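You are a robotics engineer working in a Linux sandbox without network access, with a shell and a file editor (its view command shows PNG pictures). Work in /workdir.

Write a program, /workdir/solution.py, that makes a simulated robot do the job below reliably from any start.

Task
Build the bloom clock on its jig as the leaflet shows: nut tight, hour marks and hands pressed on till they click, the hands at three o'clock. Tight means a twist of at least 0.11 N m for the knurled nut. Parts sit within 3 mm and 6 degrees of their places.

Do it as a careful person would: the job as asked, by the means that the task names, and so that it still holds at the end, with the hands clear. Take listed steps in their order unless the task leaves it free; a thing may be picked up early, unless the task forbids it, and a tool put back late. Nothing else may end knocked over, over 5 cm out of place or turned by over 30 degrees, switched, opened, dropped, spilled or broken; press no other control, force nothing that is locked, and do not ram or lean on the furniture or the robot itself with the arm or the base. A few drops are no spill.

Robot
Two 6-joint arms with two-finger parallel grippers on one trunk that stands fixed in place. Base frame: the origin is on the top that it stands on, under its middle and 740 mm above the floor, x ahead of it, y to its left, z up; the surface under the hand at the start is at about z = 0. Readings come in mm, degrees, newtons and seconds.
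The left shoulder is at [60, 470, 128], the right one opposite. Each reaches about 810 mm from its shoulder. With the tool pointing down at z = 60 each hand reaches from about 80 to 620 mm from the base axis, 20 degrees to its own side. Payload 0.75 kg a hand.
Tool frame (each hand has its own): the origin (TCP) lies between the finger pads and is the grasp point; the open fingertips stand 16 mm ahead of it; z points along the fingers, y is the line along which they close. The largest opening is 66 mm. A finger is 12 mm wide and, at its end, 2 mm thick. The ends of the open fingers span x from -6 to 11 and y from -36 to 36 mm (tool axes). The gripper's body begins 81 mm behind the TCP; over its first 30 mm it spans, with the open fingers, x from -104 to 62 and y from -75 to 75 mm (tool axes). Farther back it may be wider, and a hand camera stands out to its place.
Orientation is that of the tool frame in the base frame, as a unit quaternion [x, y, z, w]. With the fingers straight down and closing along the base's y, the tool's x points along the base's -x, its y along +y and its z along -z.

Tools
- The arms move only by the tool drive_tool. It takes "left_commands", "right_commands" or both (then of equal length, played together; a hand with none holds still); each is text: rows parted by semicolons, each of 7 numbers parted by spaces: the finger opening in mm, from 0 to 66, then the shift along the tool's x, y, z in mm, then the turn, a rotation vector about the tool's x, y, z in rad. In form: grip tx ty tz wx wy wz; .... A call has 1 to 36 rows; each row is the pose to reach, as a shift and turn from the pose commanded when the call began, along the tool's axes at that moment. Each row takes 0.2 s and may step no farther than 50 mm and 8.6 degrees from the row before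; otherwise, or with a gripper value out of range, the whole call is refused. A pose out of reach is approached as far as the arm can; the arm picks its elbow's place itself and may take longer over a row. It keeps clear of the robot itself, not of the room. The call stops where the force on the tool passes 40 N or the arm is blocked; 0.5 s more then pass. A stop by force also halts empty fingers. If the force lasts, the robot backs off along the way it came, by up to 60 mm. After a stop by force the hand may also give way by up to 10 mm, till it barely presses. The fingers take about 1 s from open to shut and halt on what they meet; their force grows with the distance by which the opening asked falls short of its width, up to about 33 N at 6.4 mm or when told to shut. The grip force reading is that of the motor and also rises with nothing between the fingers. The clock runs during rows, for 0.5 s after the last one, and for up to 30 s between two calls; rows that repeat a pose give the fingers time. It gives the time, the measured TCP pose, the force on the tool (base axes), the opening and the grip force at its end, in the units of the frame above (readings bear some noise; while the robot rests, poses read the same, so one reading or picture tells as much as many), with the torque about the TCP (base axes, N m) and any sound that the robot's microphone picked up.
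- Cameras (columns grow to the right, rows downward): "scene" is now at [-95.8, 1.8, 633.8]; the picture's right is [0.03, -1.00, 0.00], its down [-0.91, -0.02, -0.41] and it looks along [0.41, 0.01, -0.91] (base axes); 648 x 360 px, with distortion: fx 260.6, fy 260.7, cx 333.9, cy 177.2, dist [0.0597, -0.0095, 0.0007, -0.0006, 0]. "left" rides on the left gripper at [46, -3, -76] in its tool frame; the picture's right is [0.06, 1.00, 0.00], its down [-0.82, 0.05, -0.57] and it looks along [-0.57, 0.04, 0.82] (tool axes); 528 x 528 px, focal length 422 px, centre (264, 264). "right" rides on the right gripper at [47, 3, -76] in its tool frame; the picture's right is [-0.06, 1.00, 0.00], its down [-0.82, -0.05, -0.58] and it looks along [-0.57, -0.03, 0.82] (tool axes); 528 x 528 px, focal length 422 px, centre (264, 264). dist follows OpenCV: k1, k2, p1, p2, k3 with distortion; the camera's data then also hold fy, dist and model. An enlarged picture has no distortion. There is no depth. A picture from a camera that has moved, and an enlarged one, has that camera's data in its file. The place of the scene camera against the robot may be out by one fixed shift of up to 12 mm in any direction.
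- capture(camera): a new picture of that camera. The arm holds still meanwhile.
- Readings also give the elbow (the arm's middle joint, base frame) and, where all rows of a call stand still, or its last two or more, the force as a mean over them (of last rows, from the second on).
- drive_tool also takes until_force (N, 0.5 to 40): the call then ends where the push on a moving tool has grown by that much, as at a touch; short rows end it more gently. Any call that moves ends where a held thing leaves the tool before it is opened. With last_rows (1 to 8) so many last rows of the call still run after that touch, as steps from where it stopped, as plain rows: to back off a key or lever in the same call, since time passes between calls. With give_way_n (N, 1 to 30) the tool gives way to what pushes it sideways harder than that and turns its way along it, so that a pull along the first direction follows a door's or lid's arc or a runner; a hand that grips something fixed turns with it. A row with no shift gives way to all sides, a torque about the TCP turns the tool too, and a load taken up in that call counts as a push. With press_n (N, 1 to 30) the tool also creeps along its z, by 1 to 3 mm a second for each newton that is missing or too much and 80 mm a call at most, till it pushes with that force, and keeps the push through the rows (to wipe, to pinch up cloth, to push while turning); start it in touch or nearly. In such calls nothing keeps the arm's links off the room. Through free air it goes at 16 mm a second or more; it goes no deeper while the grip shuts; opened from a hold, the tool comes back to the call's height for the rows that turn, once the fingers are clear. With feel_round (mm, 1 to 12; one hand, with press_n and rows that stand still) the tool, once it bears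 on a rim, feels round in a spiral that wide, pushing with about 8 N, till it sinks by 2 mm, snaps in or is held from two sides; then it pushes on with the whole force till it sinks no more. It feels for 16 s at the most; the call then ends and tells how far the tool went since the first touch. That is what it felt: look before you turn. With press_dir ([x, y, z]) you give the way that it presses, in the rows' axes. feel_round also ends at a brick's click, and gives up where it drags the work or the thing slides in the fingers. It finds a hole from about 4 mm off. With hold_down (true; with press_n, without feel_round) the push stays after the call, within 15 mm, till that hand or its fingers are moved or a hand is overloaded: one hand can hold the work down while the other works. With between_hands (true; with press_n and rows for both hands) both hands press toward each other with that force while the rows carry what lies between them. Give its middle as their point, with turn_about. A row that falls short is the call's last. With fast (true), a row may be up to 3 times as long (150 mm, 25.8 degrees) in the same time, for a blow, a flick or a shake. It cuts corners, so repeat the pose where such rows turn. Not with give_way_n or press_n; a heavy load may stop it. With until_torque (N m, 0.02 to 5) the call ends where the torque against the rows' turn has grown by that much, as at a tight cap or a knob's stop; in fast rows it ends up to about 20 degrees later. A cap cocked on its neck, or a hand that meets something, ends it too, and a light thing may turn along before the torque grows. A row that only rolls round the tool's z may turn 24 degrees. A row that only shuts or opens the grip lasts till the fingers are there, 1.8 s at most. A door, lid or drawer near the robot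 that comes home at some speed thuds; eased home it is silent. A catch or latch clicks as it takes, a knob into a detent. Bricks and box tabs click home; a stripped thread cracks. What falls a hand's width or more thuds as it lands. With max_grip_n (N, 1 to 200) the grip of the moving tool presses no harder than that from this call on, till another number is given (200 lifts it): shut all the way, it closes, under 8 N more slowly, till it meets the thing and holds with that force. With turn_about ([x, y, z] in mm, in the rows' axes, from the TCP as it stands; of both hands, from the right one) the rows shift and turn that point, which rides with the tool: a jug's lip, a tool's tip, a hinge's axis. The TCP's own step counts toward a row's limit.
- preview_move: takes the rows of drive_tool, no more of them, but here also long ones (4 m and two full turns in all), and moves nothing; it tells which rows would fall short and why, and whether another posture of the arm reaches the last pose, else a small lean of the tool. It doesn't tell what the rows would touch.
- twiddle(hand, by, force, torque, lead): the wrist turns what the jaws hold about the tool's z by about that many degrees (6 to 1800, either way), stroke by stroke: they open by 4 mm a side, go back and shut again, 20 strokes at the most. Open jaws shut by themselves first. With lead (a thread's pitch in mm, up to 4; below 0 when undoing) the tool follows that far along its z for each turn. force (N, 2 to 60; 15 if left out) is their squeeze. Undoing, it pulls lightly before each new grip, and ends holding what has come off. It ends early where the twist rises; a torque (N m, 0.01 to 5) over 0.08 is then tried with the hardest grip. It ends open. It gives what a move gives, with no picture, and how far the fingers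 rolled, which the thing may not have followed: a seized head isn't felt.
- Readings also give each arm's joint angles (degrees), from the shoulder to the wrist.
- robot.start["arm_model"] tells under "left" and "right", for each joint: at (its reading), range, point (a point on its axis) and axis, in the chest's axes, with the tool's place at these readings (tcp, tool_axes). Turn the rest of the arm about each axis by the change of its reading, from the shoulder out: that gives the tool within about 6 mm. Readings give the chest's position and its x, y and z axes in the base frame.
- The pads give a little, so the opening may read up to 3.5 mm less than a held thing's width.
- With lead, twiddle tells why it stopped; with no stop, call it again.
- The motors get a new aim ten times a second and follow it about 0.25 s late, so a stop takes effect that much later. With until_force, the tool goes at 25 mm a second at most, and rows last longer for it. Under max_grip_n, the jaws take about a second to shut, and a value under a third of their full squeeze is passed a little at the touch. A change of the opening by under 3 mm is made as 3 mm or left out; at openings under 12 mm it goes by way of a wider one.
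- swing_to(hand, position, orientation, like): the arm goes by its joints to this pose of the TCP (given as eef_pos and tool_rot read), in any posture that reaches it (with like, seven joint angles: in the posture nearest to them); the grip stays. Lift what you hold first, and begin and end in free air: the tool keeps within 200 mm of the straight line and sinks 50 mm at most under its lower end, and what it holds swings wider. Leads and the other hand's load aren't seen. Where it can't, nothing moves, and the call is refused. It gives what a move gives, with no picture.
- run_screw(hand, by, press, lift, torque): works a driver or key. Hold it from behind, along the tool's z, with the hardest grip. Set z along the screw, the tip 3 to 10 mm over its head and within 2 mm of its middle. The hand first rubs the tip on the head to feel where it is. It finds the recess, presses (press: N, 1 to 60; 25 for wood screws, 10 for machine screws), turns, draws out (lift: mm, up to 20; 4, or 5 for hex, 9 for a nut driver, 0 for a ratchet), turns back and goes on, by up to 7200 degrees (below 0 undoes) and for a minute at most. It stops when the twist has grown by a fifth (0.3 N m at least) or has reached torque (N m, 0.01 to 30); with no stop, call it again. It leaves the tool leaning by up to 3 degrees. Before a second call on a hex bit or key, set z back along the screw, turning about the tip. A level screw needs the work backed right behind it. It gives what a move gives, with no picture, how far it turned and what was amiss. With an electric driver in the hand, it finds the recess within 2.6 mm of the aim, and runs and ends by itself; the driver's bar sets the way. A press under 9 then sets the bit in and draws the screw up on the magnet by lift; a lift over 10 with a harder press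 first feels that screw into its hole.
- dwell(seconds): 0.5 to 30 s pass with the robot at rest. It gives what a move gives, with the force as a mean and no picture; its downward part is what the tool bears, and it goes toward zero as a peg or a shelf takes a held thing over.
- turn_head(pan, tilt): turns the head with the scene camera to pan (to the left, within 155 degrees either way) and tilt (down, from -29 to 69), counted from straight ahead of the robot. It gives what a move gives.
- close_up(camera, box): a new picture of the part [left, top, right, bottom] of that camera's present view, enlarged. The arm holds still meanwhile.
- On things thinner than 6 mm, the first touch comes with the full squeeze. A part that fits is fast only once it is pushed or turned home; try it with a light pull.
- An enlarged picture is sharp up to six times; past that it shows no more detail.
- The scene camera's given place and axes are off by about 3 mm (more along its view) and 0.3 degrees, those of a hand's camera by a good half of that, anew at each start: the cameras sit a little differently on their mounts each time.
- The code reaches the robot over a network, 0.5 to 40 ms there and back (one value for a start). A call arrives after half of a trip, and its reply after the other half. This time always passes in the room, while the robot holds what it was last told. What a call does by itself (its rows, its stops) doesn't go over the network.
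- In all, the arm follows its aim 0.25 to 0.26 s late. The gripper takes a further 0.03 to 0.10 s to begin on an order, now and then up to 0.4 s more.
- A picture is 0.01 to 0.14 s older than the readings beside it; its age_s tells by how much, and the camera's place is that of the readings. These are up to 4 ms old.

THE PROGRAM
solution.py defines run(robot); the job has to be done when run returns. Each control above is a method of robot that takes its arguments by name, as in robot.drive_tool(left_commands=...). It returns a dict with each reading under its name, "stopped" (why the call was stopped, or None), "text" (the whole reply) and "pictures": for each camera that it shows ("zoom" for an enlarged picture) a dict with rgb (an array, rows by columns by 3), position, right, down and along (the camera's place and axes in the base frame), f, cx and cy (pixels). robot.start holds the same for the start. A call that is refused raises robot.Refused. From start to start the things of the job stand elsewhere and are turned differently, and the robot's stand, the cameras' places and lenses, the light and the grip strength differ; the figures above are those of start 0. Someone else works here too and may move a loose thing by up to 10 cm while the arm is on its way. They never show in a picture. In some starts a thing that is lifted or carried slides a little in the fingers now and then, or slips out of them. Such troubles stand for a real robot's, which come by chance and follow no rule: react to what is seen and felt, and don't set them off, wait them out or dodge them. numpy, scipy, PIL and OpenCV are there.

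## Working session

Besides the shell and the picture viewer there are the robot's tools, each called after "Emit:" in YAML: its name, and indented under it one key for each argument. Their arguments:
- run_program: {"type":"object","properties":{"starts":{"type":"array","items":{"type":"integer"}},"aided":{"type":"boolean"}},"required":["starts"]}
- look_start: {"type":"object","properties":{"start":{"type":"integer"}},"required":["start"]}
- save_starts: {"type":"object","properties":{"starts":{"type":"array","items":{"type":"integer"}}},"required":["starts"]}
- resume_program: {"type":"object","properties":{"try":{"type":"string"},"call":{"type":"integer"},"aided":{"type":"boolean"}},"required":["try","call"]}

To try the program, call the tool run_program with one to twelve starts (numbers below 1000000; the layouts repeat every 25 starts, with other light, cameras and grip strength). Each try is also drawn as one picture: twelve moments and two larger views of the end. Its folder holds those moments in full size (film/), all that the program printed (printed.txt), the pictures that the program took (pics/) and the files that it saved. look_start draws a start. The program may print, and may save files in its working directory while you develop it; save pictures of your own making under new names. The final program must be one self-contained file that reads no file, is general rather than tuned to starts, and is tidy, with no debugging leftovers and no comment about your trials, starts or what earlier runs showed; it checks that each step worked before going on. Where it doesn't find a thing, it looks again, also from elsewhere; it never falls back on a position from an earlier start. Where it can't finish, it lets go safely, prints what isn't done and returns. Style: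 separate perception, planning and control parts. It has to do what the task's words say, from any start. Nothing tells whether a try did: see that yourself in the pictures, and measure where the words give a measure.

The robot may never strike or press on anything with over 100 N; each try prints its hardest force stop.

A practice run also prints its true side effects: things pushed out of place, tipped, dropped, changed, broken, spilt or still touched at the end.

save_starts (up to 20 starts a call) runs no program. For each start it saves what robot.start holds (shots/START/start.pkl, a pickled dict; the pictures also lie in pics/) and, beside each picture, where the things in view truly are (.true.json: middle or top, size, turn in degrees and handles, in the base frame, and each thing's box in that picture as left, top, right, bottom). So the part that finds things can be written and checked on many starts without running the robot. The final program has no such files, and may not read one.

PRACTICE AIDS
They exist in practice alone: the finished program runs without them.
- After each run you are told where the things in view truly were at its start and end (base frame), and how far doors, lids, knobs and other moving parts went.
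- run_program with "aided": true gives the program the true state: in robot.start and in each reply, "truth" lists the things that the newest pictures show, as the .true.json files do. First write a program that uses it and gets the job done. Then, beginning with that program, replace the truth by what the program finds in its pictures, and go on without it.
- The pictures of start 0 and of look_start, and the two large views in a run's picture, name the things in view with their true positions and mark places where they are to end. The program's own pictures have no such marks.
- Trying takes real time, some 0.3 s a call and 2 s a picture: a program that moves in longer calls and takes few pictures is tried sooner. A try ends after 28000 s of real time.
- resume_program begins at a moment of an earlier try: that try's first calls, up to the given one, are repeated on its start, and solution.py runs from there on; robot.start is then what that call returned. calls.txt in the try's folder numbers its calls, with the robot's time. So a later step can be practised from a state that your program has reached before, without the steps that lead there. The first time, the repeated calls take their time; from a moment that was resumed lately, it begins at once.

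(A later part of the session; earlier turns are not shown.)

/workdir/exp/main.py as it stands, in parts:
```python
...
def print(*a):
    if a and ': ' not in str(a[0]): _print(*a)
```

Emit:
run_program:
  starts: [131,132,133,134,135,136,137,138,139,140,141,144]

```text
start 131: the program ran to its end; ended at 1147 s after 979 calls; force stops 0; side effects: none; picture: runs/068_start131/film.png
truly, at the start (base frame, mm): clock movement middle [183.0, -356.0, 25.0], turned -70.0 degrees; rubber washer middle [403.0, -407.0, 23.0], turned -90.0 degrees; painted clock face middle [403.0, 158.0, 48.0], turned -77.0 degrees; knurled nut middle [240.0, -239.0, 5.0], turned -91.0 degrees; large hour mark middle [503.0, -145.0, 7.0], turned 57.0 degrees; small hour mark middle [253.0, -192.0, 7.0], turned 171.0 degrees; small hour mark middle [309.0, -236.0, 7.0], turned -80.0 degrees; large hour mark middle [439.0, -297.0, 14.0], turned -90.0 degrees; small hour mark middle [335.0, -316.0, 6.0], turned 91.0 degrees; small hour mark middle [367.0, -369.0, 14.0], turned -90.0 degrees; large hour mark middle [512.0, -289.0, 7.0], turned -76.0 degrees; small hour mark middle [437.0, -260.0, 14.0], turned -164.0 degrees; small hour mark middle [493.0, -50.0, 7.0], turned -21.0 degrees; large hour mark middle [544.0, -376.0, 7.0], turned 50.0 degrees; small hour mark middle [403.0, -333.0, 14.0], turned -90.0 degrees; small hour mark middle [403.0, -369.0, 14.0], turned -90.0 degrees
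truly, at the end (base frame, mm): painted clock face middle [358.0, -111.0, 62.0], turned -91.0 degrees; knurled nut middle [358.0, -110.0, 69.0], turned -111.0 degrees; large hour mark middle [432.0, -111.0, 67.0], turned 83.0 degrees; small hour mark middle [294.0, -147.0, 67.0], turned 167.0 degrees; small hour mark middle [322.0, -46.0, 67.0], turned -68.0 degrees; large hour mark middle [284.0, -110.0, 67.0], turned -61.0 degrees; small hour mark middle [321.0, -175.0, 67.0], turned 152.0 degrees; small hour mark middle [294.0, -73.0, 67.0], turned -48.0 degrees; large hour mark middle [359.0, -37.0, 67.0], turned -47.0 degrees; small hour mark middle [423.0, -74.0, 67.0], turned -150.0 degrees; small hour mark middle [396.0, -47.0, 67.0], turned -6.0 degrees; large hour mark middle [358.0, -185.0, 67.0], turned 78.0 degrees; small hour mark middle [395.0, -175.0, 67.0], turned -79.0 degrees; small hour mark middle [422.0, -148.0, 67.0], turned -63.0 degrees; hour hand middle [358.0, -130.0, 79.0], turned -90.0 degrees; minute hand middle [387.0, -111.0, 87.0], turned -91.0 degrees
The clock is built.

start 132: the program ran to its end; ended at 1147 s after 918 calls; force stops 0; side effects: none; picture: runs/068_start132/film.png
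truly, at the start (base frame, mm): clock movement middle [488.0, -173.0, 25.0], turned -78.0 degrees; rubber washer middle [403.0, -407.0, 23.0], turned -90.0 degrees; painted clock face middle [346.0, 81.0, 48.0], turned -92.0 degrees; knurled nut middle [175.0, -279.0, 5.0], turned -37.0 degrees; large hour mark middle [506.0, -285.0, 7.0], turned -97.0 degrees; small hour mark middle [367.0, -261.0, 14.0], turned -90.0 degrees; small hour mark middle [295.0, -239.0, 7.0], turned 34.0 degrees; large hour mark middle [272.0, -196.0, 7.0], turned 148.0 degrees; small hour mark middle [318.0, -275.0, 7.0], turned -171.0 degrees; small hour mark middle [200.0, -427.0, 7.0], turned -81.0 degrees; large hour mark middle [468.0, -320.0, 8.0], turned 40.0 degrees; small hour mark middle [336.0, -213.0, 7.0], turned 109.0 degrees; small hour mark middle [403.0, -297.0, 14.0], turned -90.0 degrees; large hour mark middle [495.0, -359.0, 7.0], turned -16.0 degrees; small hour mark middle [251.0, -284.0, 7.0], turned 45.0 degrees; small hour mark middle [403.0, -369.0, 14.0], turned -90.0 degrees
truly, at the end (base frame, mm): painted clock face middle [357.0, -111.0, 62.0], turned -90.0 degrees; knurled nut middle [358.0, -110.0, 69.0], turned -57.0 degrees; large hour mark middle [431.0, -111.0, 67.0], turned -68.0 degrees; small hour mark middle [293.0, -148.0, 67.0], turned -61.0 degrees; small hour mark middle [395.0, -47.0, 67.0], turned -28.0 degrees; large hour mark middle [283.0, -111.0, 67.0], turned 162.0 degrees; small hour mark middle [320.0, -175.0, 67.0], turned -156.0 degrees; small hour mark middle [321.0, -47.0, 67.0], turned -142.0 degrees; large hour mark middle [358.0, -37.0, 67.0], turned 106.0 degrees; small hour mark middle [394.0, -175.0, 67.0], turned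 -101.0 degrees; small hour mark middle [421.0, -148.0, 67.0], turned -77.0 degrees; large hour mark middle [357.0, -185.0, 67.0], turned 13.0 degrees; small hour mark middle [422.0, -74.0, 67.0], turned 119.0 degrees; small hour mark middle [293.0, -74.0, 67.0], turned -47.0 degrees; hour hand middle [151.0, -131.0, 4.0], turned 90.0 degrees; minute hand middle [193.0, -504.0, 4.0], turned 155.0 degrees
hour hand: the movement's shaft is not to be seen
hour hand: the movement's shaft is not to be seen
hour hand: the movement's shaft is not to be seen
hour hand: the movement's shaft is not to be seen
hour hand: the movement's shaft is not to be seen
hour hand: the movement's shaft is not to be seen
hour hand: the movement's shaft is not to be seen
hour hand: the movement's shaft is not to be seen
Not done: hour hand, minute hand, looking the clock over

start 133: the program ran to its end; ended at 1105 s after 944 calls; force stops 0; side effects: none; picture: runs/068_start133/film.png
truly, at the start (base frame, mm): clock movement middle [143.0, -185.0, 25.0], turned -144.0 degrees; rubber washer middle [353.0, -357.0, 23.0], turned -90.0 degrees; painted clock face middle [267.0, 205.0, 48.0], turned -125.0 degrees; knurled nut middle [152.0, -262.0, 5.0], turned 68.0 degrees; large hour mark middle [377.0, -161.0, 7.0], turned 170.0 degrees; small hour mark middle [130.0, -91.0, 7.0], turned 121.0 degrees; small hour mark middle [215.0, -178.0, 7.0], turned -140.0 degrees; large hour mark middle [389.0, -247.0, 14.0], turned -90.0 degrees; small hour mark middle [284.0, -307.0, 6.0], turned 89.0 degrees; small hour mark middle [258.0, -231.0, 7.0], turned -6.0 degrees; large hour mark middle [389.0, -283.0, 14.0], turned -90.0 degrees; small hour mark middle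 [200.0, -118.0, 7.0], turned 111.0 degrees; small hour mark middle [353.0, -247.0, 14.0], turned -90.0 degrees; large hour mark middle [389.0, -319.0, 14.0], turned -90.0 degrees; small hour mark middle [240.0, -270.0, 7.0], turned -121.0 degrees; small hour mark middle [353.0, -319.0, 14.0], turned -90.0 degrees
truly, at the end (base frame, mm): painted clock face middle [307.0, -60.0, 62.0], turned -90.0 degrees; knurled nut middle [307.0, -60.0, 69.0], turned 58.0 degrees; large hour mark middle [307.0, 14.0, 67.0], turned 120.0 degrees; small hour mark middle [270.0, 4.0, 67.0], turned 139.0 degrees; small hour mark middle [371.0, -97.0, 67.0], turned -154.0 degrees; large hour mark middle [233.0, -60.0, 67.0], turned -59.0 degrees; small hour mark middle [344.0, 4.0, 67.0], turned -169.0 degrees; small hour mark middle [344.0, -124.0, 67.0], turned -8.0 degrees; large hour mark middle [381.0, -60.0, 67.0], turned -45.0 degrees; small hour mark middle [371.0, -23.0, 67.0], turned 142.0 degrees; small hour mark middle [270.0, -124.0, 67.0], turned -62.0 degrees; large hour mark middle [307.0, -134.0, 67.0], turned -74.0 degrees; small hour mark middle [243.0, -23.0, 67.0], turned -93.0 degrees; small hour mark middle [243.0, -97.0, 67.0], turned -60.0 degrees; hour hand middle [307.0, -80.0, 79.0], turned -90.0 degrees; minute hand middle [337.0, -61.0, 87.0], turned -90.0 degrees
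The clock is built.

start 134: the program ran to its end; ended at 1174 s after 975 calls; force stops 0; side effects: none; picture: runs/068_start134/film.png
truly, at the start (base frame, mm): clock movement middle [134.0, -60.0, 25.0], turned 35.0 degrees; rubber washer middle [353.0, -357.0, 23.0], turned -90.0 degrees; painted clock face middle [315.0, 171.0, 48.0], turned -77.0 degrees; knurled nut middle [135.0, -235.0, 5.0], turned -95.0 degrees; large hour mark middle [258.0, -182.0, 7.0], turned -128.0 degrees; small hour mark middle [152.0, -139.0, 7.0], turned 19.0 degrees; large hour mark middle [515.0, -250.0, 7.0], turned 154.0 degrees; small hour mark middle [317.0, -283.0, 14.0], turned -90.0 degrees; small hour mark middle [317.0, -319.0, 14.0], turned -90.0 degrees; large hour mark middle [465.0, -245.0, 7.0], turned -47.0 degrees; small hour mark middle [353.0, -211.0, 14.0], turned -90.0 degrees; large hour mark middle [448.0, -317.0, 7.0], turned -161.0 degrees; small hour mark middle [353.0, -283.0, 14.0], turned -90.0 degrees; small hour mark middle [353.0, -319.0, 14.0], turned -90.0 degrees; hour hand middle [213.0, -356.0, 4.0], turned -68.0 degrees; minute hand middle [298.0, -427.0, 4.0], turned 151.0 degrees
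truly, at the end (base frame, mm): painted clock face middle [307.0, -60.0, 62.0], turned -89.0 degrees; knurled nut middle [307.0, -61.0, 69.0], turned -109.0 degrees; large hour mark middle [306.0, 14.0, 67.0], turned -171.0 degrees; small hour mark middle [372.0, -96.0, 67.0], turned -24.0 degrees; small hour mark middle [343.0, 5.0, 67.0], turned 77.0 degrees; large hour mark middle [308.0, -134.0, 67.0], turned 107.0 degrees; small hour mark middle [242.0, -24.0, 67.0], turned -45.0 degrees; small hour mark middle [271.0, -125.0, 67.0], turned -59.0 degrees; large hour mark middle [381.0, -59.0, 67.0], turned -31.0 degrees; small hour mark middle [269.0, 3.0, 67.0], turned -44.0 degrees; small hour mark middle [370.0, -22.0, 67.0], turned -176.0 degrees; large hour mark middle [233.0, -62.0, 67.0], turned -113.0 degrees; small hour mark middle [345.0, -124.0, 67.0], turned -74.0 degrees; small hour mark middle [244.0, -98.0, 67.0], turned -58.0 degrees; hour hand middle [308.0, -81.0, 79.0], turned -89.0 degrees; minute hand middle [337.0, -60.0, 87.0], turned -90.0 degrees
small mark 8: the small mark is no longer where it was
The clock is built.

start 135: the program ran to its end; ended at 1171 s after 977 calls; force stops 0; side effects: none; picture: runs/068_start135/film.png
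truly, at the start (base frame, mm): clock movement middle [177.0, -248.0, 25.0], turned -34.0 degrees; rubber washer middle [403.0, -407.0, 23.0], turned -90.0 degrees; painted clock face middle [298.0, 102.0, 48.0], turned -93.0 degrees; knurled nut middle [264.0, -261.0, 5.0], turned -115.0 degrees; large hour mark middle [514.0, -82.0, 7.0], turned -7.0 degrees; small hour mark middle [312.0, -261.0, 7.0], turned 135.0 degrees; small hour mark middle [367.0, -297.0, 14.0], turned -90.0 degrees; large hour mark middle [524.0, -205.0, 7.0], turned -98.0 degrees; small hour mark middle [367.0, -333.0, 14.0], turned -90.0 degrees; small hour mark middle [367.0, -369.0, 14.0], turned -90.0 degrees; large hour mark middle [529.0, -284.0, 7.0], turned -140.0 degrees; large hour mark middle [439.0, -369.0, 14.0], turned -90.0 degrees; small hour mark middle [403.0, -333.0, 14.0], turned -90.0 degrees; hour hand middle [235.0, -350.0, 4.0], turned 81.0 degrees; minute hand middle [244.0, -422.0, 4.0], turned 120.0 degrees; oak frame strip middle [358.0, 465.0, 11.0], turned 0.0 degrees
truly, at the end (base frame, mm): painted clock face middle [359.0, -109.0, 62.0], turned -90.0 degrees; knurled nut middle [359.0, -110.0, 69.0], turned -123.0 degrees; large hour mark middle [433.0, -110.0, 67.0], turned -8.0 degrees; small hour mark middle [323.0, -45.0, 67.0], turned 164.0 degrees; small hour mark middle [396.0, -174.0, 67.0], turned -75.0 degrees; large hour mark middle [285.0, -109.0, 67.0], turned -67.0 degrees; small hour mark middle [322.0, -173.0, 67.0], turned -75.0 degrees; small hour mark middle [295.0, -146.0, 67.0], turned -45.0 degrees; large hour mark middle [360.0, -35.0, 67.0], turned -96.0 degrees; small hour mark middle [397.0, -46.0, 67.0], turned 93.0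 degrees; small hour mark middle [424.0, -73.0, 67.0], turned 131.0 degrees; large hour mark middle [359.0, -183.0, 67.0], turned -61.0 degrees; small hour mark middle [295.0, -72.0, 67.0], turned -45.0 degrees; small hour mark middle [423.0, -147.0, 67.0], turned 6.0 degrees; hour hand middle [358.0, -130.0, 79.0], turned -91.0 degrees; minute hand middle [388.0, -110.0, 87.0], turned -90.0 degrees
The clock is built.

start 136: the program ran to its end; ended at 1069 s after 958 calls; force stops 0; side effects: none; picture: runs/068_start136/film.png
truly, at the start (base frame, mm): clock movement middle [124.0, -144.0, 25.0], turned -80.0 degrees; rubber washer middle [403.0, -407.0, 23.0], turned -90.0 degrees; painted clock face middle [347.0, 73.0, 48.0], turned -56.0 degrees; knurled nut middle [276.0, -393.0, 5.0], turned -155.0 degrees; large hour mark middle [439.0, -261.0, 14.0], turned -90.0 degrees; large hour mark middle [439.0, -297.0, 14.0], turned -90.0 degrees; small hour mark middle [367.0, -333.0, 14.0], turned -90.0 degrees; small hour mark middle [403.0, -297.0, 14.0], turned -90.0 degrees; large hour mark middle [343.0, -520.0, 7.0], turned -109.0 degrees; small hour mark middle [312.0, -349.0, 7.0], turned 35.0 degrees; hour hand middle [143.0, -323.0, 4.0], turned 159.0 degrees; minute hand middle [228.0, -467.0, 4.0], turned -174.0 degrees; oak frame strip middle [358.0, 465.0, 11.0], turned 0.0 degrees; oak frame strip middle [362.0, 413.0, 11.0], turned -179.0 degrees; oak frame strip middle [358.0, 361.0, 11.0], turned -1.0 degrees; oak frame strip middle [362.0, 309.0, 11.0], turned -180.0 degrees
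truly, at the end (base frame, mm): painted clock face middle [358.0, -110.0, 62.0], turned -91.0 degrees; knurled nut middle [358.0, -111.0, 69.0], turned -123.0 degrees; large hour mark middle [358.0, -36.0, 67.0], turned -62.0 degrees; small hour mark middle [394.0, -174.0, 67.0], turned -76.0 degrees; small hour mark middle [421.0, -147.0, 67.0], turned -77.0 degrees; large hour mark middle [357.0, -184.0, 67.0], turned -91.0 degrees; small hour mark middle [320.0, -174.0, 67.0], turned -77.0 degrees; small hour mark middle [293.0, -146.0, 67.0], turned -160.0 degrees; large hour mark middle [284.0, -109.0, 67.0], turned 174.0 degrees; small hour mark middle [395.0, -46.0, 67.0], turned 148.0 degrees; small hour mark middle [294.0, -72.0, 67.0], turned -62.0 degrees; large hour mark middle [432.0, -111.0, 67.0], turned 10.0 degrees; small hour mark middle [321.0, -45.0, 67.0], turned 178.0 degrees; small hour mark middle [422.0, -73.0, 67.0], turned 123.0 degrees; hour hand middle [357.0, -131.0, 79.0], turned -91.0 degrees; minute hand middle [387.0, -111.0, 87.0], turned -91.0 degrees
The clock is built.

start 137: the program ran to its end; ended at 1132 s after 952 calls; force stops 0; side effects: none; picture: runs/068_start137/film.png
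truly, at the start (base frame, mm): clock movement middle [103.0, -259.0, 25.0], turned 46.0 degrees; rubber washer middle [399.0, -366.0, 23.0], turned -91.0 degrees; painted clock face middle [342.0, 207.0, 48.0], turned -110.0 degrees; knurled nut middle [268.0, -253.0, 5.0], turned 82.0 degrees; large hour mark middle [454.0, -110.0, 7.0], turned 42.0 degrees; small hour mark middle [316.0, -203.0, 7.0], turned 13.0 degrees; small hour mark middle [365.0, -255.0, 14.0], turned -91.0 degrees; large hour mark middle [443.0, -166.0, 7.0], turned -73.0 degrees; small hour mark middle [364.0, -291.0, 14.0], turned -91.0 degrees; small hour mark middle [364.0, -327.0, 14.0], turned -91.0 degrees; large hour mark middle [506.0, -234.0, 7.0], turned 28.0 degrees; small hour mark middle [402.0, -220.0, 14.0], turned -91.0 degrees; small hour mark middle [401.0, -256.0, 14.0], turned -91.0 degrees; large hour mark middle [538.0, -317.0, 7.0], turned -58.0 degrees; small hour mark middle [485.0, -327.0, 7.0], turned -56.0 degrees; small hour mark middle [400.0, -328.0, 14.0], turned -91.0 degrees
truly, at the end (base frame, mm): painted clock face middle [357.0, -60.0, 62.0], turned -88.0 degrees; knurled nut middle [357.0, -61.0, 69.0], turned 72.0 degrees; large hour mark middle [360.0, -134.0, 67.0], turned -61.0 degrees; small hour mark middle [420.0, -21.0, 67.0], turned -46.0 degrees; small hour mark middle [322.0, -126.0, 67.0], turned -61.0 degrees; large hour mark middle [355.0, 13.0, 67.0], turned -85.0 degrees; small hour mark middle [422.0, -95.0, 67.0], turned -30.0 degrees; small hour mark middle [292.0, -26.0, 67.0], turned -60.0 degrees; large hour mark middle [431.0, -58.0, 67.0], turned 74.0 degrees; small hour mark middle [392.0, 5.0, 67.0], turned -17.0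 degrees; small hour mark middle [294.0, -100.0, 67.0], turned -61.0 degrees; large hour mark middle [283.0, -63.0, 67.0], turned -12.0 degrees; small hour mark middle [318.0, 2.0, 67.0], turned -13.0 degrees; small hour mark middle [396.0, -123.0, 67.0], turned -76.0 degrees; hour hand middle [357.0, -81.0, 79.0], turned -90.0 degrees; minute hand middle [387.0, -60.0, 87.0], turned -90.0 degrees
The clock is built.

start 138: the program ran to its end; ended at 1230 s after 1002 calls; force stops 0; side effects: none; picture: runs/068_start138/film.png
truly, at the start (base frame, mm): clock movement middle [135.0, -83.0, 25.0], turned -109.0 degrees; rubber washer middle [377.0, -395.0, 23.0], turned -101.0 degrees; painted clock face middle [371.0, 111.0, 48.0], turned -67.0 degrees; knurled nut middle [260.0, -186.0, 5.0], turned -86.0 degrees; large hour mark middle [398.0, -152.0, 8.0], turned -24.0 degrees; small hour mark middle [370.0, -245.0, 14.0], turned -101.0 degrees; small hour mark middle [363.0, -280.0, 14.0], turned -101.0 degrees; large hour mark middle [518.0, -133.0, 7.0], turned 21.0 degrees; small hour mark middle [356.0, -315.0, 14.0], turned -101.0 degrees; small hour mark middle [349.0, -351.0, 14.0], turned -101.0 degrees; large hour mark middle [532.0, -195.0, 7.0], turned -24.0 degrees; large hour mark middle [420.0, -365.0, 14.0], turned -101.0 degrees; small hour mark middle [384.0, -358.0, 14.0], turned -101.0 degrees; hour hand middle [219.0, -278.0, 4.0], turned 101.0 degrees; minute hand middle [216.0, -466.0, 4.0], turned 155.0 degrees; oak frame strip middle [362.0, 463.0, 11.0], turned -179.0 degrees
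truly, at the end (base frame, mm): painted clock face middle [358.0, -61.0, 62.0], turned -90.0 degrees; knurled nut middle [358.0, -60.0, 69.0], turned -101.0 degrees; large hour mark middle [359.0, 13.0, 67.0], turned 93.0 degrees; small hour mark middle [294.0, -23.0, 67.0], turned -42.0 degrees; small hour mark middle [422.0, -98.0, 67.0], turned -43.0 degrees; large hour mark middle [432.0, -61.0, 67.0], turned 35.0 degrees; small hour mark middle [423.0, -24.0, 67.0], turned -147.0 degrees; small hour mark middle [322.0, 4.0, 67.0], turned -12.0 degrees; large hour mark middle [358.0, -135.0, 67.0], turned -11.0 degrees; small hour mark middle [396.0, 3.0, 67.0], turned 146.0 degrees; small hour mark middle [395.0, -125.0, 67.0], turned 48.0 degrees; large hour mark middle [284.0, -60.0, 67.0], turned -59.0 degrees; small hour mark middle [294.0, -97.0, 67.0], turned -150.0 degrees; small hour mark middle [321.0, -125.0, 67.0], turned -59.0 degrees; hour hand middle [358.0, -80.0, 79.0], turned -90.0 degrees; minute hand middle [388.0, -60.0, 87.0], turned -90.0 degrees
The clock is built.

start 139: the program ran to its end; ended at 1209 s after 973 calls; force stops 0; side effects: none; picture: runs/068_start139/film.png
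truly, at the start (base frame, mm): clock movement middle [159.0, -157.0, 25.0], turned -178.0 degrees; rubber washer middle [403.0, -357.0, 23.0], turned -90.0 degrees; painted clock face middle [314.0, 135.0, 48.0], turned -55.0 degrees; knurled nut middle [150.0, -249.0, 5.0], turned -77.0 degrees; large hour mark middle [477.0, -224.0, 7.0], turned -157.0 degrees; large hour mark middle [439.0, -247.0, 14.0], turned -90.0 degrees; small hour mark middle [256.0, -352.0, 7.0], turned -82.0 degrees; small hour mark middle [356.0, -428.0, 7.0], turned -12.0 degrees; large hour mark middle [439.0, -283.0, 14.0], turned -90.0 degrees; small hour mark middle [403.0, -247.0, 14.0], turned -90.0 degrees; large hour mark middle [524.0, -244.0, 7.0], turned -88.0 degrees; small hour mark middle [493.0, -281.0, 7.0], turned 66.0 degrees; hour hand middle [204.0, -322.0, 4.0], turned 102.0 degrees; minute hand middle [250.0, -433.0, 4.0], turned -44.0 degrees; oak frame strip middle [362.0, 463.0, 11.0], turned -179.0 degrees; oak frame strip middle [358.0, 515.0, 11.0], turned 0.0 degrees
truly, at the end (base frame, mm): painted clock face middle [359.0, -59.0, 62.0], turned -89.0 degrees; knurled nut middle [359.0, -59.0, 69.0], turned -106.0 degrees; large hour mark middle [433.0, -58.0, 67.0], turned -109.0 degrees; small hour mark middle [294.0, -23.0, 67.0], turned -57.0 degrees; small hour mark middle [424.0, -95.0, 67.0], turned -89.0 degrees; large hour mark middle [285.0, -60.0, 67.0], turned -74.0 degrees; small hour mark middle [321.0, 4.0, 67.0], turned 24.0 degrees; small hour mark middle [323.0, -124.0, 67.0], turned 31.0 degrees; large hour mark middle [360.0, -133.0, 67.0], turned -73.0 degrees; small hour mark middle [422.0, -21.0, 67.0], turned -32.0 degrees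; small hour mark middle [397.0, -122.0, 67.0], turned -75.0 degrees; large hour mark middle [358.0, 15.0, 67.0], turned -26.0 degrees; small hour mark middle [395.0, 6.0, 67.0], turned -101.0 degrees; small hour mark middle [296.0, -97.0, 67.0], turned 96.0 degrees; hour hand middle [359.0, -79.0, 79.0], turned -90.0 degrees; minute hand middle [388.0, -59.0, 87.0], turned -90.0 degrees
The clock is built.

start 140: the program ran to its end; ended at 1146 s after 929 calls; force stops 0; side effects: none; picture: runs/068_start140/film.png
truly, at the start (base frame, mm): clock movement middle [170.0, -348.0, 25.0], turned 155.0 degrees; rubber washer middle [353.0, -357.0, 23.0], turned -90.0 degrees; painted clock face middle [370.0, 182.0, 48.0], turned -119.0 degrees; knurled nut middle [223.0, -174.0, 5.0], turned -50.0 degrees; large hour mark middle [432.0, -138.0, 7.0], turned 24.0 degrees; small hour mark middle [285.0, -223.0, 6.0], turned 92.0 degrees; small hour mark middle [353.0, -247.0, 14.0], turned -19.0 degrees; large hour mark middle [389.0, -247.0, 14.0], turned -90.0 degrees; small hour mark middle [317.0, -283.0, 14.0], turned -90.0 degrees; small hour mark middle [317.0, -319.0, 14.0], turned -90.0 degrees; large hour mark middle [389.0, -283.0, 14.0], turned -90.0 degrees; small hour mark middle [353.0, -211.0, 14.0], turned -90.0 degrees; large hour mark middle [367.0, -422.0, 7.0], turned -111.0 degrees; small hour mark middle [439.0, -241.0, 7.0], turned -35.0 degrees; small hour mark middle [444.0, -296.0, 7.0], turned 121.0 degrees; hour hand middle [233.0, -288.0, 4.0], turned 96.0 degrees
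truly, at the end (base frame, mm): painted clock face middle [308.0, -60.0, 62.0], turned -89.0 degrees; knurled nut middle [308.0, -60.0, 69.0], turned -49.0 degrees; large hour mark middle [307.0, 14.0, 67.0], turned 9.0 degrees; small hour mark middle [344.0, 4.0, 67.0], turned -102.0 degrees; small hour mark middle [244.0, -98.0, 67.0], turned 9.0 degrees; large hour mark middle [234.0, -61.0, 67.0], turned -74.0 degrees; small hour mark middle [346.0, -124.0, 67.0], turned -75.0 degrees; small hour mark middle [272.0, -125.0, 67.0], turned -59.0 degrees; large hour mark middle [309.0, -134.0, 67.0], turned -59.0 degrees; small hour mark middle [373.0, -97.0, 67.0], turned -48.0 degrees; small hour mark middle [270.0, 3.0, 67.0], turned -177.0 degrees; large hour mark middle [382.0, -60.0, 67.0], turned -19.0 degrees; small hour mark middle [372.0, -23.0, 67.0], turned -2.0 degrees; small hour mark middle [244.0, -24.0, 67.0], turned 167.0 degrees; hour hand middle [308.0, -80.0, 79.0], turned -90.0 degrees; minute hand middle [338.0, -60.0, 87.0], turned -90.0 degrees
The clock is built.

start 141: the program ran to its end; ended at 1236 s after 994 calls; force stops 0; side effects: none; picture: runs/068_start141/film.png
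truly, at the start (base frame, mm): clock movement middle [470.0, -237.0, 25.0], turned -165.0 degrees; rubber washer middle [357.0, -359.0, 23.0], turned -91.0 degrees; painted clock face middle [278.0, 109.0, 48.0], turned -62.0 degrees; knurled nut middle [112.0, -159.0, 5.0], turned -77.0 degrees; large hour mark middle [402.0, -185.0, 8.0], turned 176.0 degrees; small hour mark middle [350.0, -158.0, 7.0], turned 154.0 degrees; small hour mark middle [323.0, -248.0, 14.0], turned -91.0 degrees; large hour mark middle [395.0, -250.0, 14.0], turned -91.0 degrees; small hour mark middle [221.0, -149.0, 7.0], turned -107.0 degrees; small hour mark middle [214.0, -209.0, 7.0], turned 90.0 degrees; large hour mark middle [394.0, -286.0, 14.0], turned -91.0 degrees; small hour mark middle [360.0, -213.0, 14.0], turned -91.0 degrees; small hour mark middle [290.0, -276.0, 6.0], turned -91.0 degrees; large hour mark middle [394.0, -322.0, 14.0], turned -91.0 degrees; small hour mark middle [358.0, -285.0, 14.0], turned -91.0 degrees; small hour mark middle [264.0, -263.0, 7.0], turned -100.0 degrees
truly, at the end (base frame, mm): painted clock face middle [307.0, -60.0, 62.0], turned -91.0 degrees; knurled nut middle [307.0, -61.0, 69.0], turned -82.0 degrees; large hour mark middle [309.0, 14.0, 67.0], turned 167.0 degrees; small hour mark middle [346.0, 3.0, 67.0], turned 107.0 degrees; small hour mark middle [242.0, -96.0, 67.0], turned -81.0 degrees; large hour mark middle [305.0, -134.0, 67.0], turned -77.0 degrees; small hour mark middle [343.0, -125.0, 67.0], turned -109.0 degrees; small hour mark middle [370.0, -99.0, 67.0], turned 89.0 degrees; large hour mark middle [233.0, -58.0, 67.0], turned -63.0 degrees; small hour mark middle [269.0, -123.0, 67.0], turned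 -80.0 degrees; small hour mark middle [372.0, -25.0, 67.0], turned 31.0 degrees; large hour mark middle [381.0, -62.0, 67.0], turned -18.0 degrees; small hour mark middle [244.0, -22.0, 67.0], turned -47.0 degrees; small hour mark middle [272.0, 5.0, 67.0], turned -12.0 degrees; hour hand middle [307.0, -81.0, 79.0], turned -90.0 degrees; minute hand middle [337.0, -61.0, 87.0], turned -91.0 degrees
The clock is built.

start 144: the program ran to its end; ended at 1141 s after 950 calls; force stops 0; side effects: none; picture: runs/068_start144/film.png
truly, at the start (base frame, mm): clock movement middle [148.0, -87.0, 25.0], turned -32.0 degrees; rubber washer middle [353.0, -357.0, 23.0], turned -90.0 degrees; painted clock face middle [224.0, 201.0, 48.0], turned -112.0 degrees; knurled nut middle [169.0, -217.0, 5.0], turned -167.0 degrees; large hour mark middle [389.0, -211.0, 14.0], turned -90.0 degrees; small hour mark middle [317.0, -211.0, 14.0], turned -90.0 degrees; large hour mark middle [389.0, -247.0, 14.0], turned -90.0 degrees; small hour mark middle [317.0, -283.0, 14.0], turned -90.0 degrees; small hour mark middle [222.0, -219.0, 7.0], turned 60.0 degrees; large hour mark middle [389.0, -283.0, 14.0], turned -90.0 degrees; small hour mark middle [321.0, -162.0, 7.0], turned -162.0 degrees; large hour mark middle [441.0, -313.0, 7.0], turned -24.0 degrees; small hour mark middle [197.0, -306.0, 7.0], turned -89.0 degrees; small hour mark middle [260.0, -344.0, 6.0], turned -63.0 degrees; hour hand middle [297.0, -416.0, 4.0], turned -138.0 degrees; minute hand middle [206.0, -383.0, 4.0], turned 140.0 degrees
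truly, at the end (base frame, mm): painted clock face middle [307.0, -60.0, 62.0], turned -89.0 degrees; knurled nut middle [307.0, -61.0, 69.0], turned -177.0 degrees; large hour mark middle [233.0, -62.0, 67.0], turned -74.0 degrees; small hour mark middle [271.0, -125.0, 67.0], turned -75.0 degrees; small hour mark middle [268.0, 3.0, 67.0], turned -64.0 degrees; large hour mark middle [309.0, -134.0, 67.0], turned -74.0 degrees; small hour mark middle [244.0, -99.0, 67.0], turned -60.0 degrees; small hour mark middle [372.0, -96.0, 67.0], turned 45.0 degrees; large hour mark middle [381.0, -58.0, 67.0], turned -105.0 degrees; small hour mark middle [242.0, -25.0, 67.0], turned -30.0 degrees; small hour mark middle [342.0, 5.0, 67.0], turned 169.0 degrees; large hour mark middle [305.0, 14.0, 67.0], turned -9.0 degrees; small hour mark middle [345.0, -123.0, 67.0], turned -88.0 degrees; small hour mark middle [370.0, -22.0, 67.0], turned -93.0 degrees; hour hand middle [307.0, -81.0, 79.0], turned -90.0 degrees; minute hand middle [337.0, -61.0, 87.0], turned -90.0 degrees
The clock is built.
```

```bash
cd /workdir; python3 - <<'E'
import cv2,glob,numpy as np
num=lambda f:int(f.split('/')[-1].split('_')[0])
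fs=sorted(glob.glob('/workdir/runs/068_start132/pics/*_zoom.png'),key=num)[-27:]
print([num(f) for f in fs])
ims=[]
for f in [fs[i] for i in (1,2,3,24)]:
    im=cv2.imread(f); im=(255*(im/255.)**(1/1.3)).astype(np.uint8); im=cv2.resize(im,(330,330),interpolation=cv2.INTER_AREA); cv2.putText(im,str(num(f)),(5,22),0,0.7,(0,255,255),2); ims.append(im)
cv2.imwrite('/workdir/tmp/a.png',np.hstack(ims))
E
sed -n '/^def shaft_outline/,/^def locate_shaft/p' src/g_close.py | head -50
```

```text
[904, 909, 912, 913, 915, 917, 918, 920, 922, 923, 925, 927, 928, 930, 932, 933, 935, 937, 938, 940, 942, 943, 945, 948, 949, 951, 954]
def shaft_outline(lowest, view, frame):
    """The movement's threaded bush, its white sleeve and its pin, from a height upward."""
    images = goldness(view), view.channel(-0.6, 0, 1.3), goldness(view)
    shown = [(image, turned_body([(radius, max(height, lowest)) for radius, height in piece]))
             for image, piece in zip(images, PIECES["movement"]) if piece[-1][1] > lowest + 1]
    return [(image, silhouette_edges(view, frame, body, 0.6, [above for _, above in shown[index + 1:]]))
            for index, (image, body) in enumerate(shown)]


def movement_outline(kind, view, frame):
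    """A side of the case that is seen at a graze does not look dark, and is taken to be hidden."""
    shaft, case, eye = [turned_body(piece) for piece in PIECES[kind]], case_body(), apply(inverse(frame), view.eye)
    grazed = (np.abs(eye[:2]) - CASE_HALF < 0.12 * np.linalg.norm(eye)) & (case[:, :2] * eye[:2] > 0) & (np.abs(eye[:2]) > CASE_HALF)
    case[:, :2] -= 0.12 * (CASE_TOP - case[:, 2:]) * grazed * np.sign(eye[:2])
    return [(darkness(view), silhouette_edges(view, frame, case, 2.0, shaft))] + shaft_outline(0, view, frame)


OUTLINES = {"small mark": mark_outline, "large mark": mark_outline, "washer": washer_outline, "nut": nut_outline,
            "hour hand": hand_outline, "minute hand": hand_outline, "movement": movement_outline}


def outline_of(kind):
    return partial(OUTLINES[kind], kind)


def jig_outline(view, frame):
    base = turned_body([(JIG_RADIUS, 0), (JIG_RADIUS, JIG_TOP - 0.5)])
    tops = [circle_edges(POST_RADIUS - 0.4, POST_TOP, 12) + [place, np.zeros(3)] for place in circle(POST_CIRCLE, 0, 6)]
    bracket = [(NEST_OUTER, NEST_GAP), (NEST_OUTER, NEST_OUTER), (NEST_GAP, NEST_OUTER),
               (NEST_GAP, NEST_INNER), (NEST_INNER, NEST_INNER), (NEST_INNER, NEST_GAP)]
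    tops += [polygon_edges(np.c_[bracket, np.full(6, NEST_TOP)] @ rot_z(turn), 3) for turn in range(0, 360, 90)]
    return [(woodness(view), silhouette_edges(view, frame, base, 6)), (view.rgb, np.concatenate(tops))]


def finger_outline(opening, view, frame):
    corners = np.array([[-4.2, 0.6, 8], [-1.6, -0.13, 16], [9.0, -0.13, 16], [10.2, 7.3, 6]]) + [0, opening / 2, 0]
    return [(darkness(view), polygon_edges(chain, 0.8, closed=False)) for chain in (corners[::-1], corners * [1, -1, 1])]


def resting(kind, middle, floor, turn):
    """A part that rests on a top with this turn, with its middle over a place."""
    frame = pose(middle, turn) @ pose(-GRIPS[kind].middle * UP)
    return Part(kind, shifted(frame, (floor - corners_of(Part(kind, frame))[:, 2].min()) * UP))


def locate_shaft(view, movement, lowest):
```

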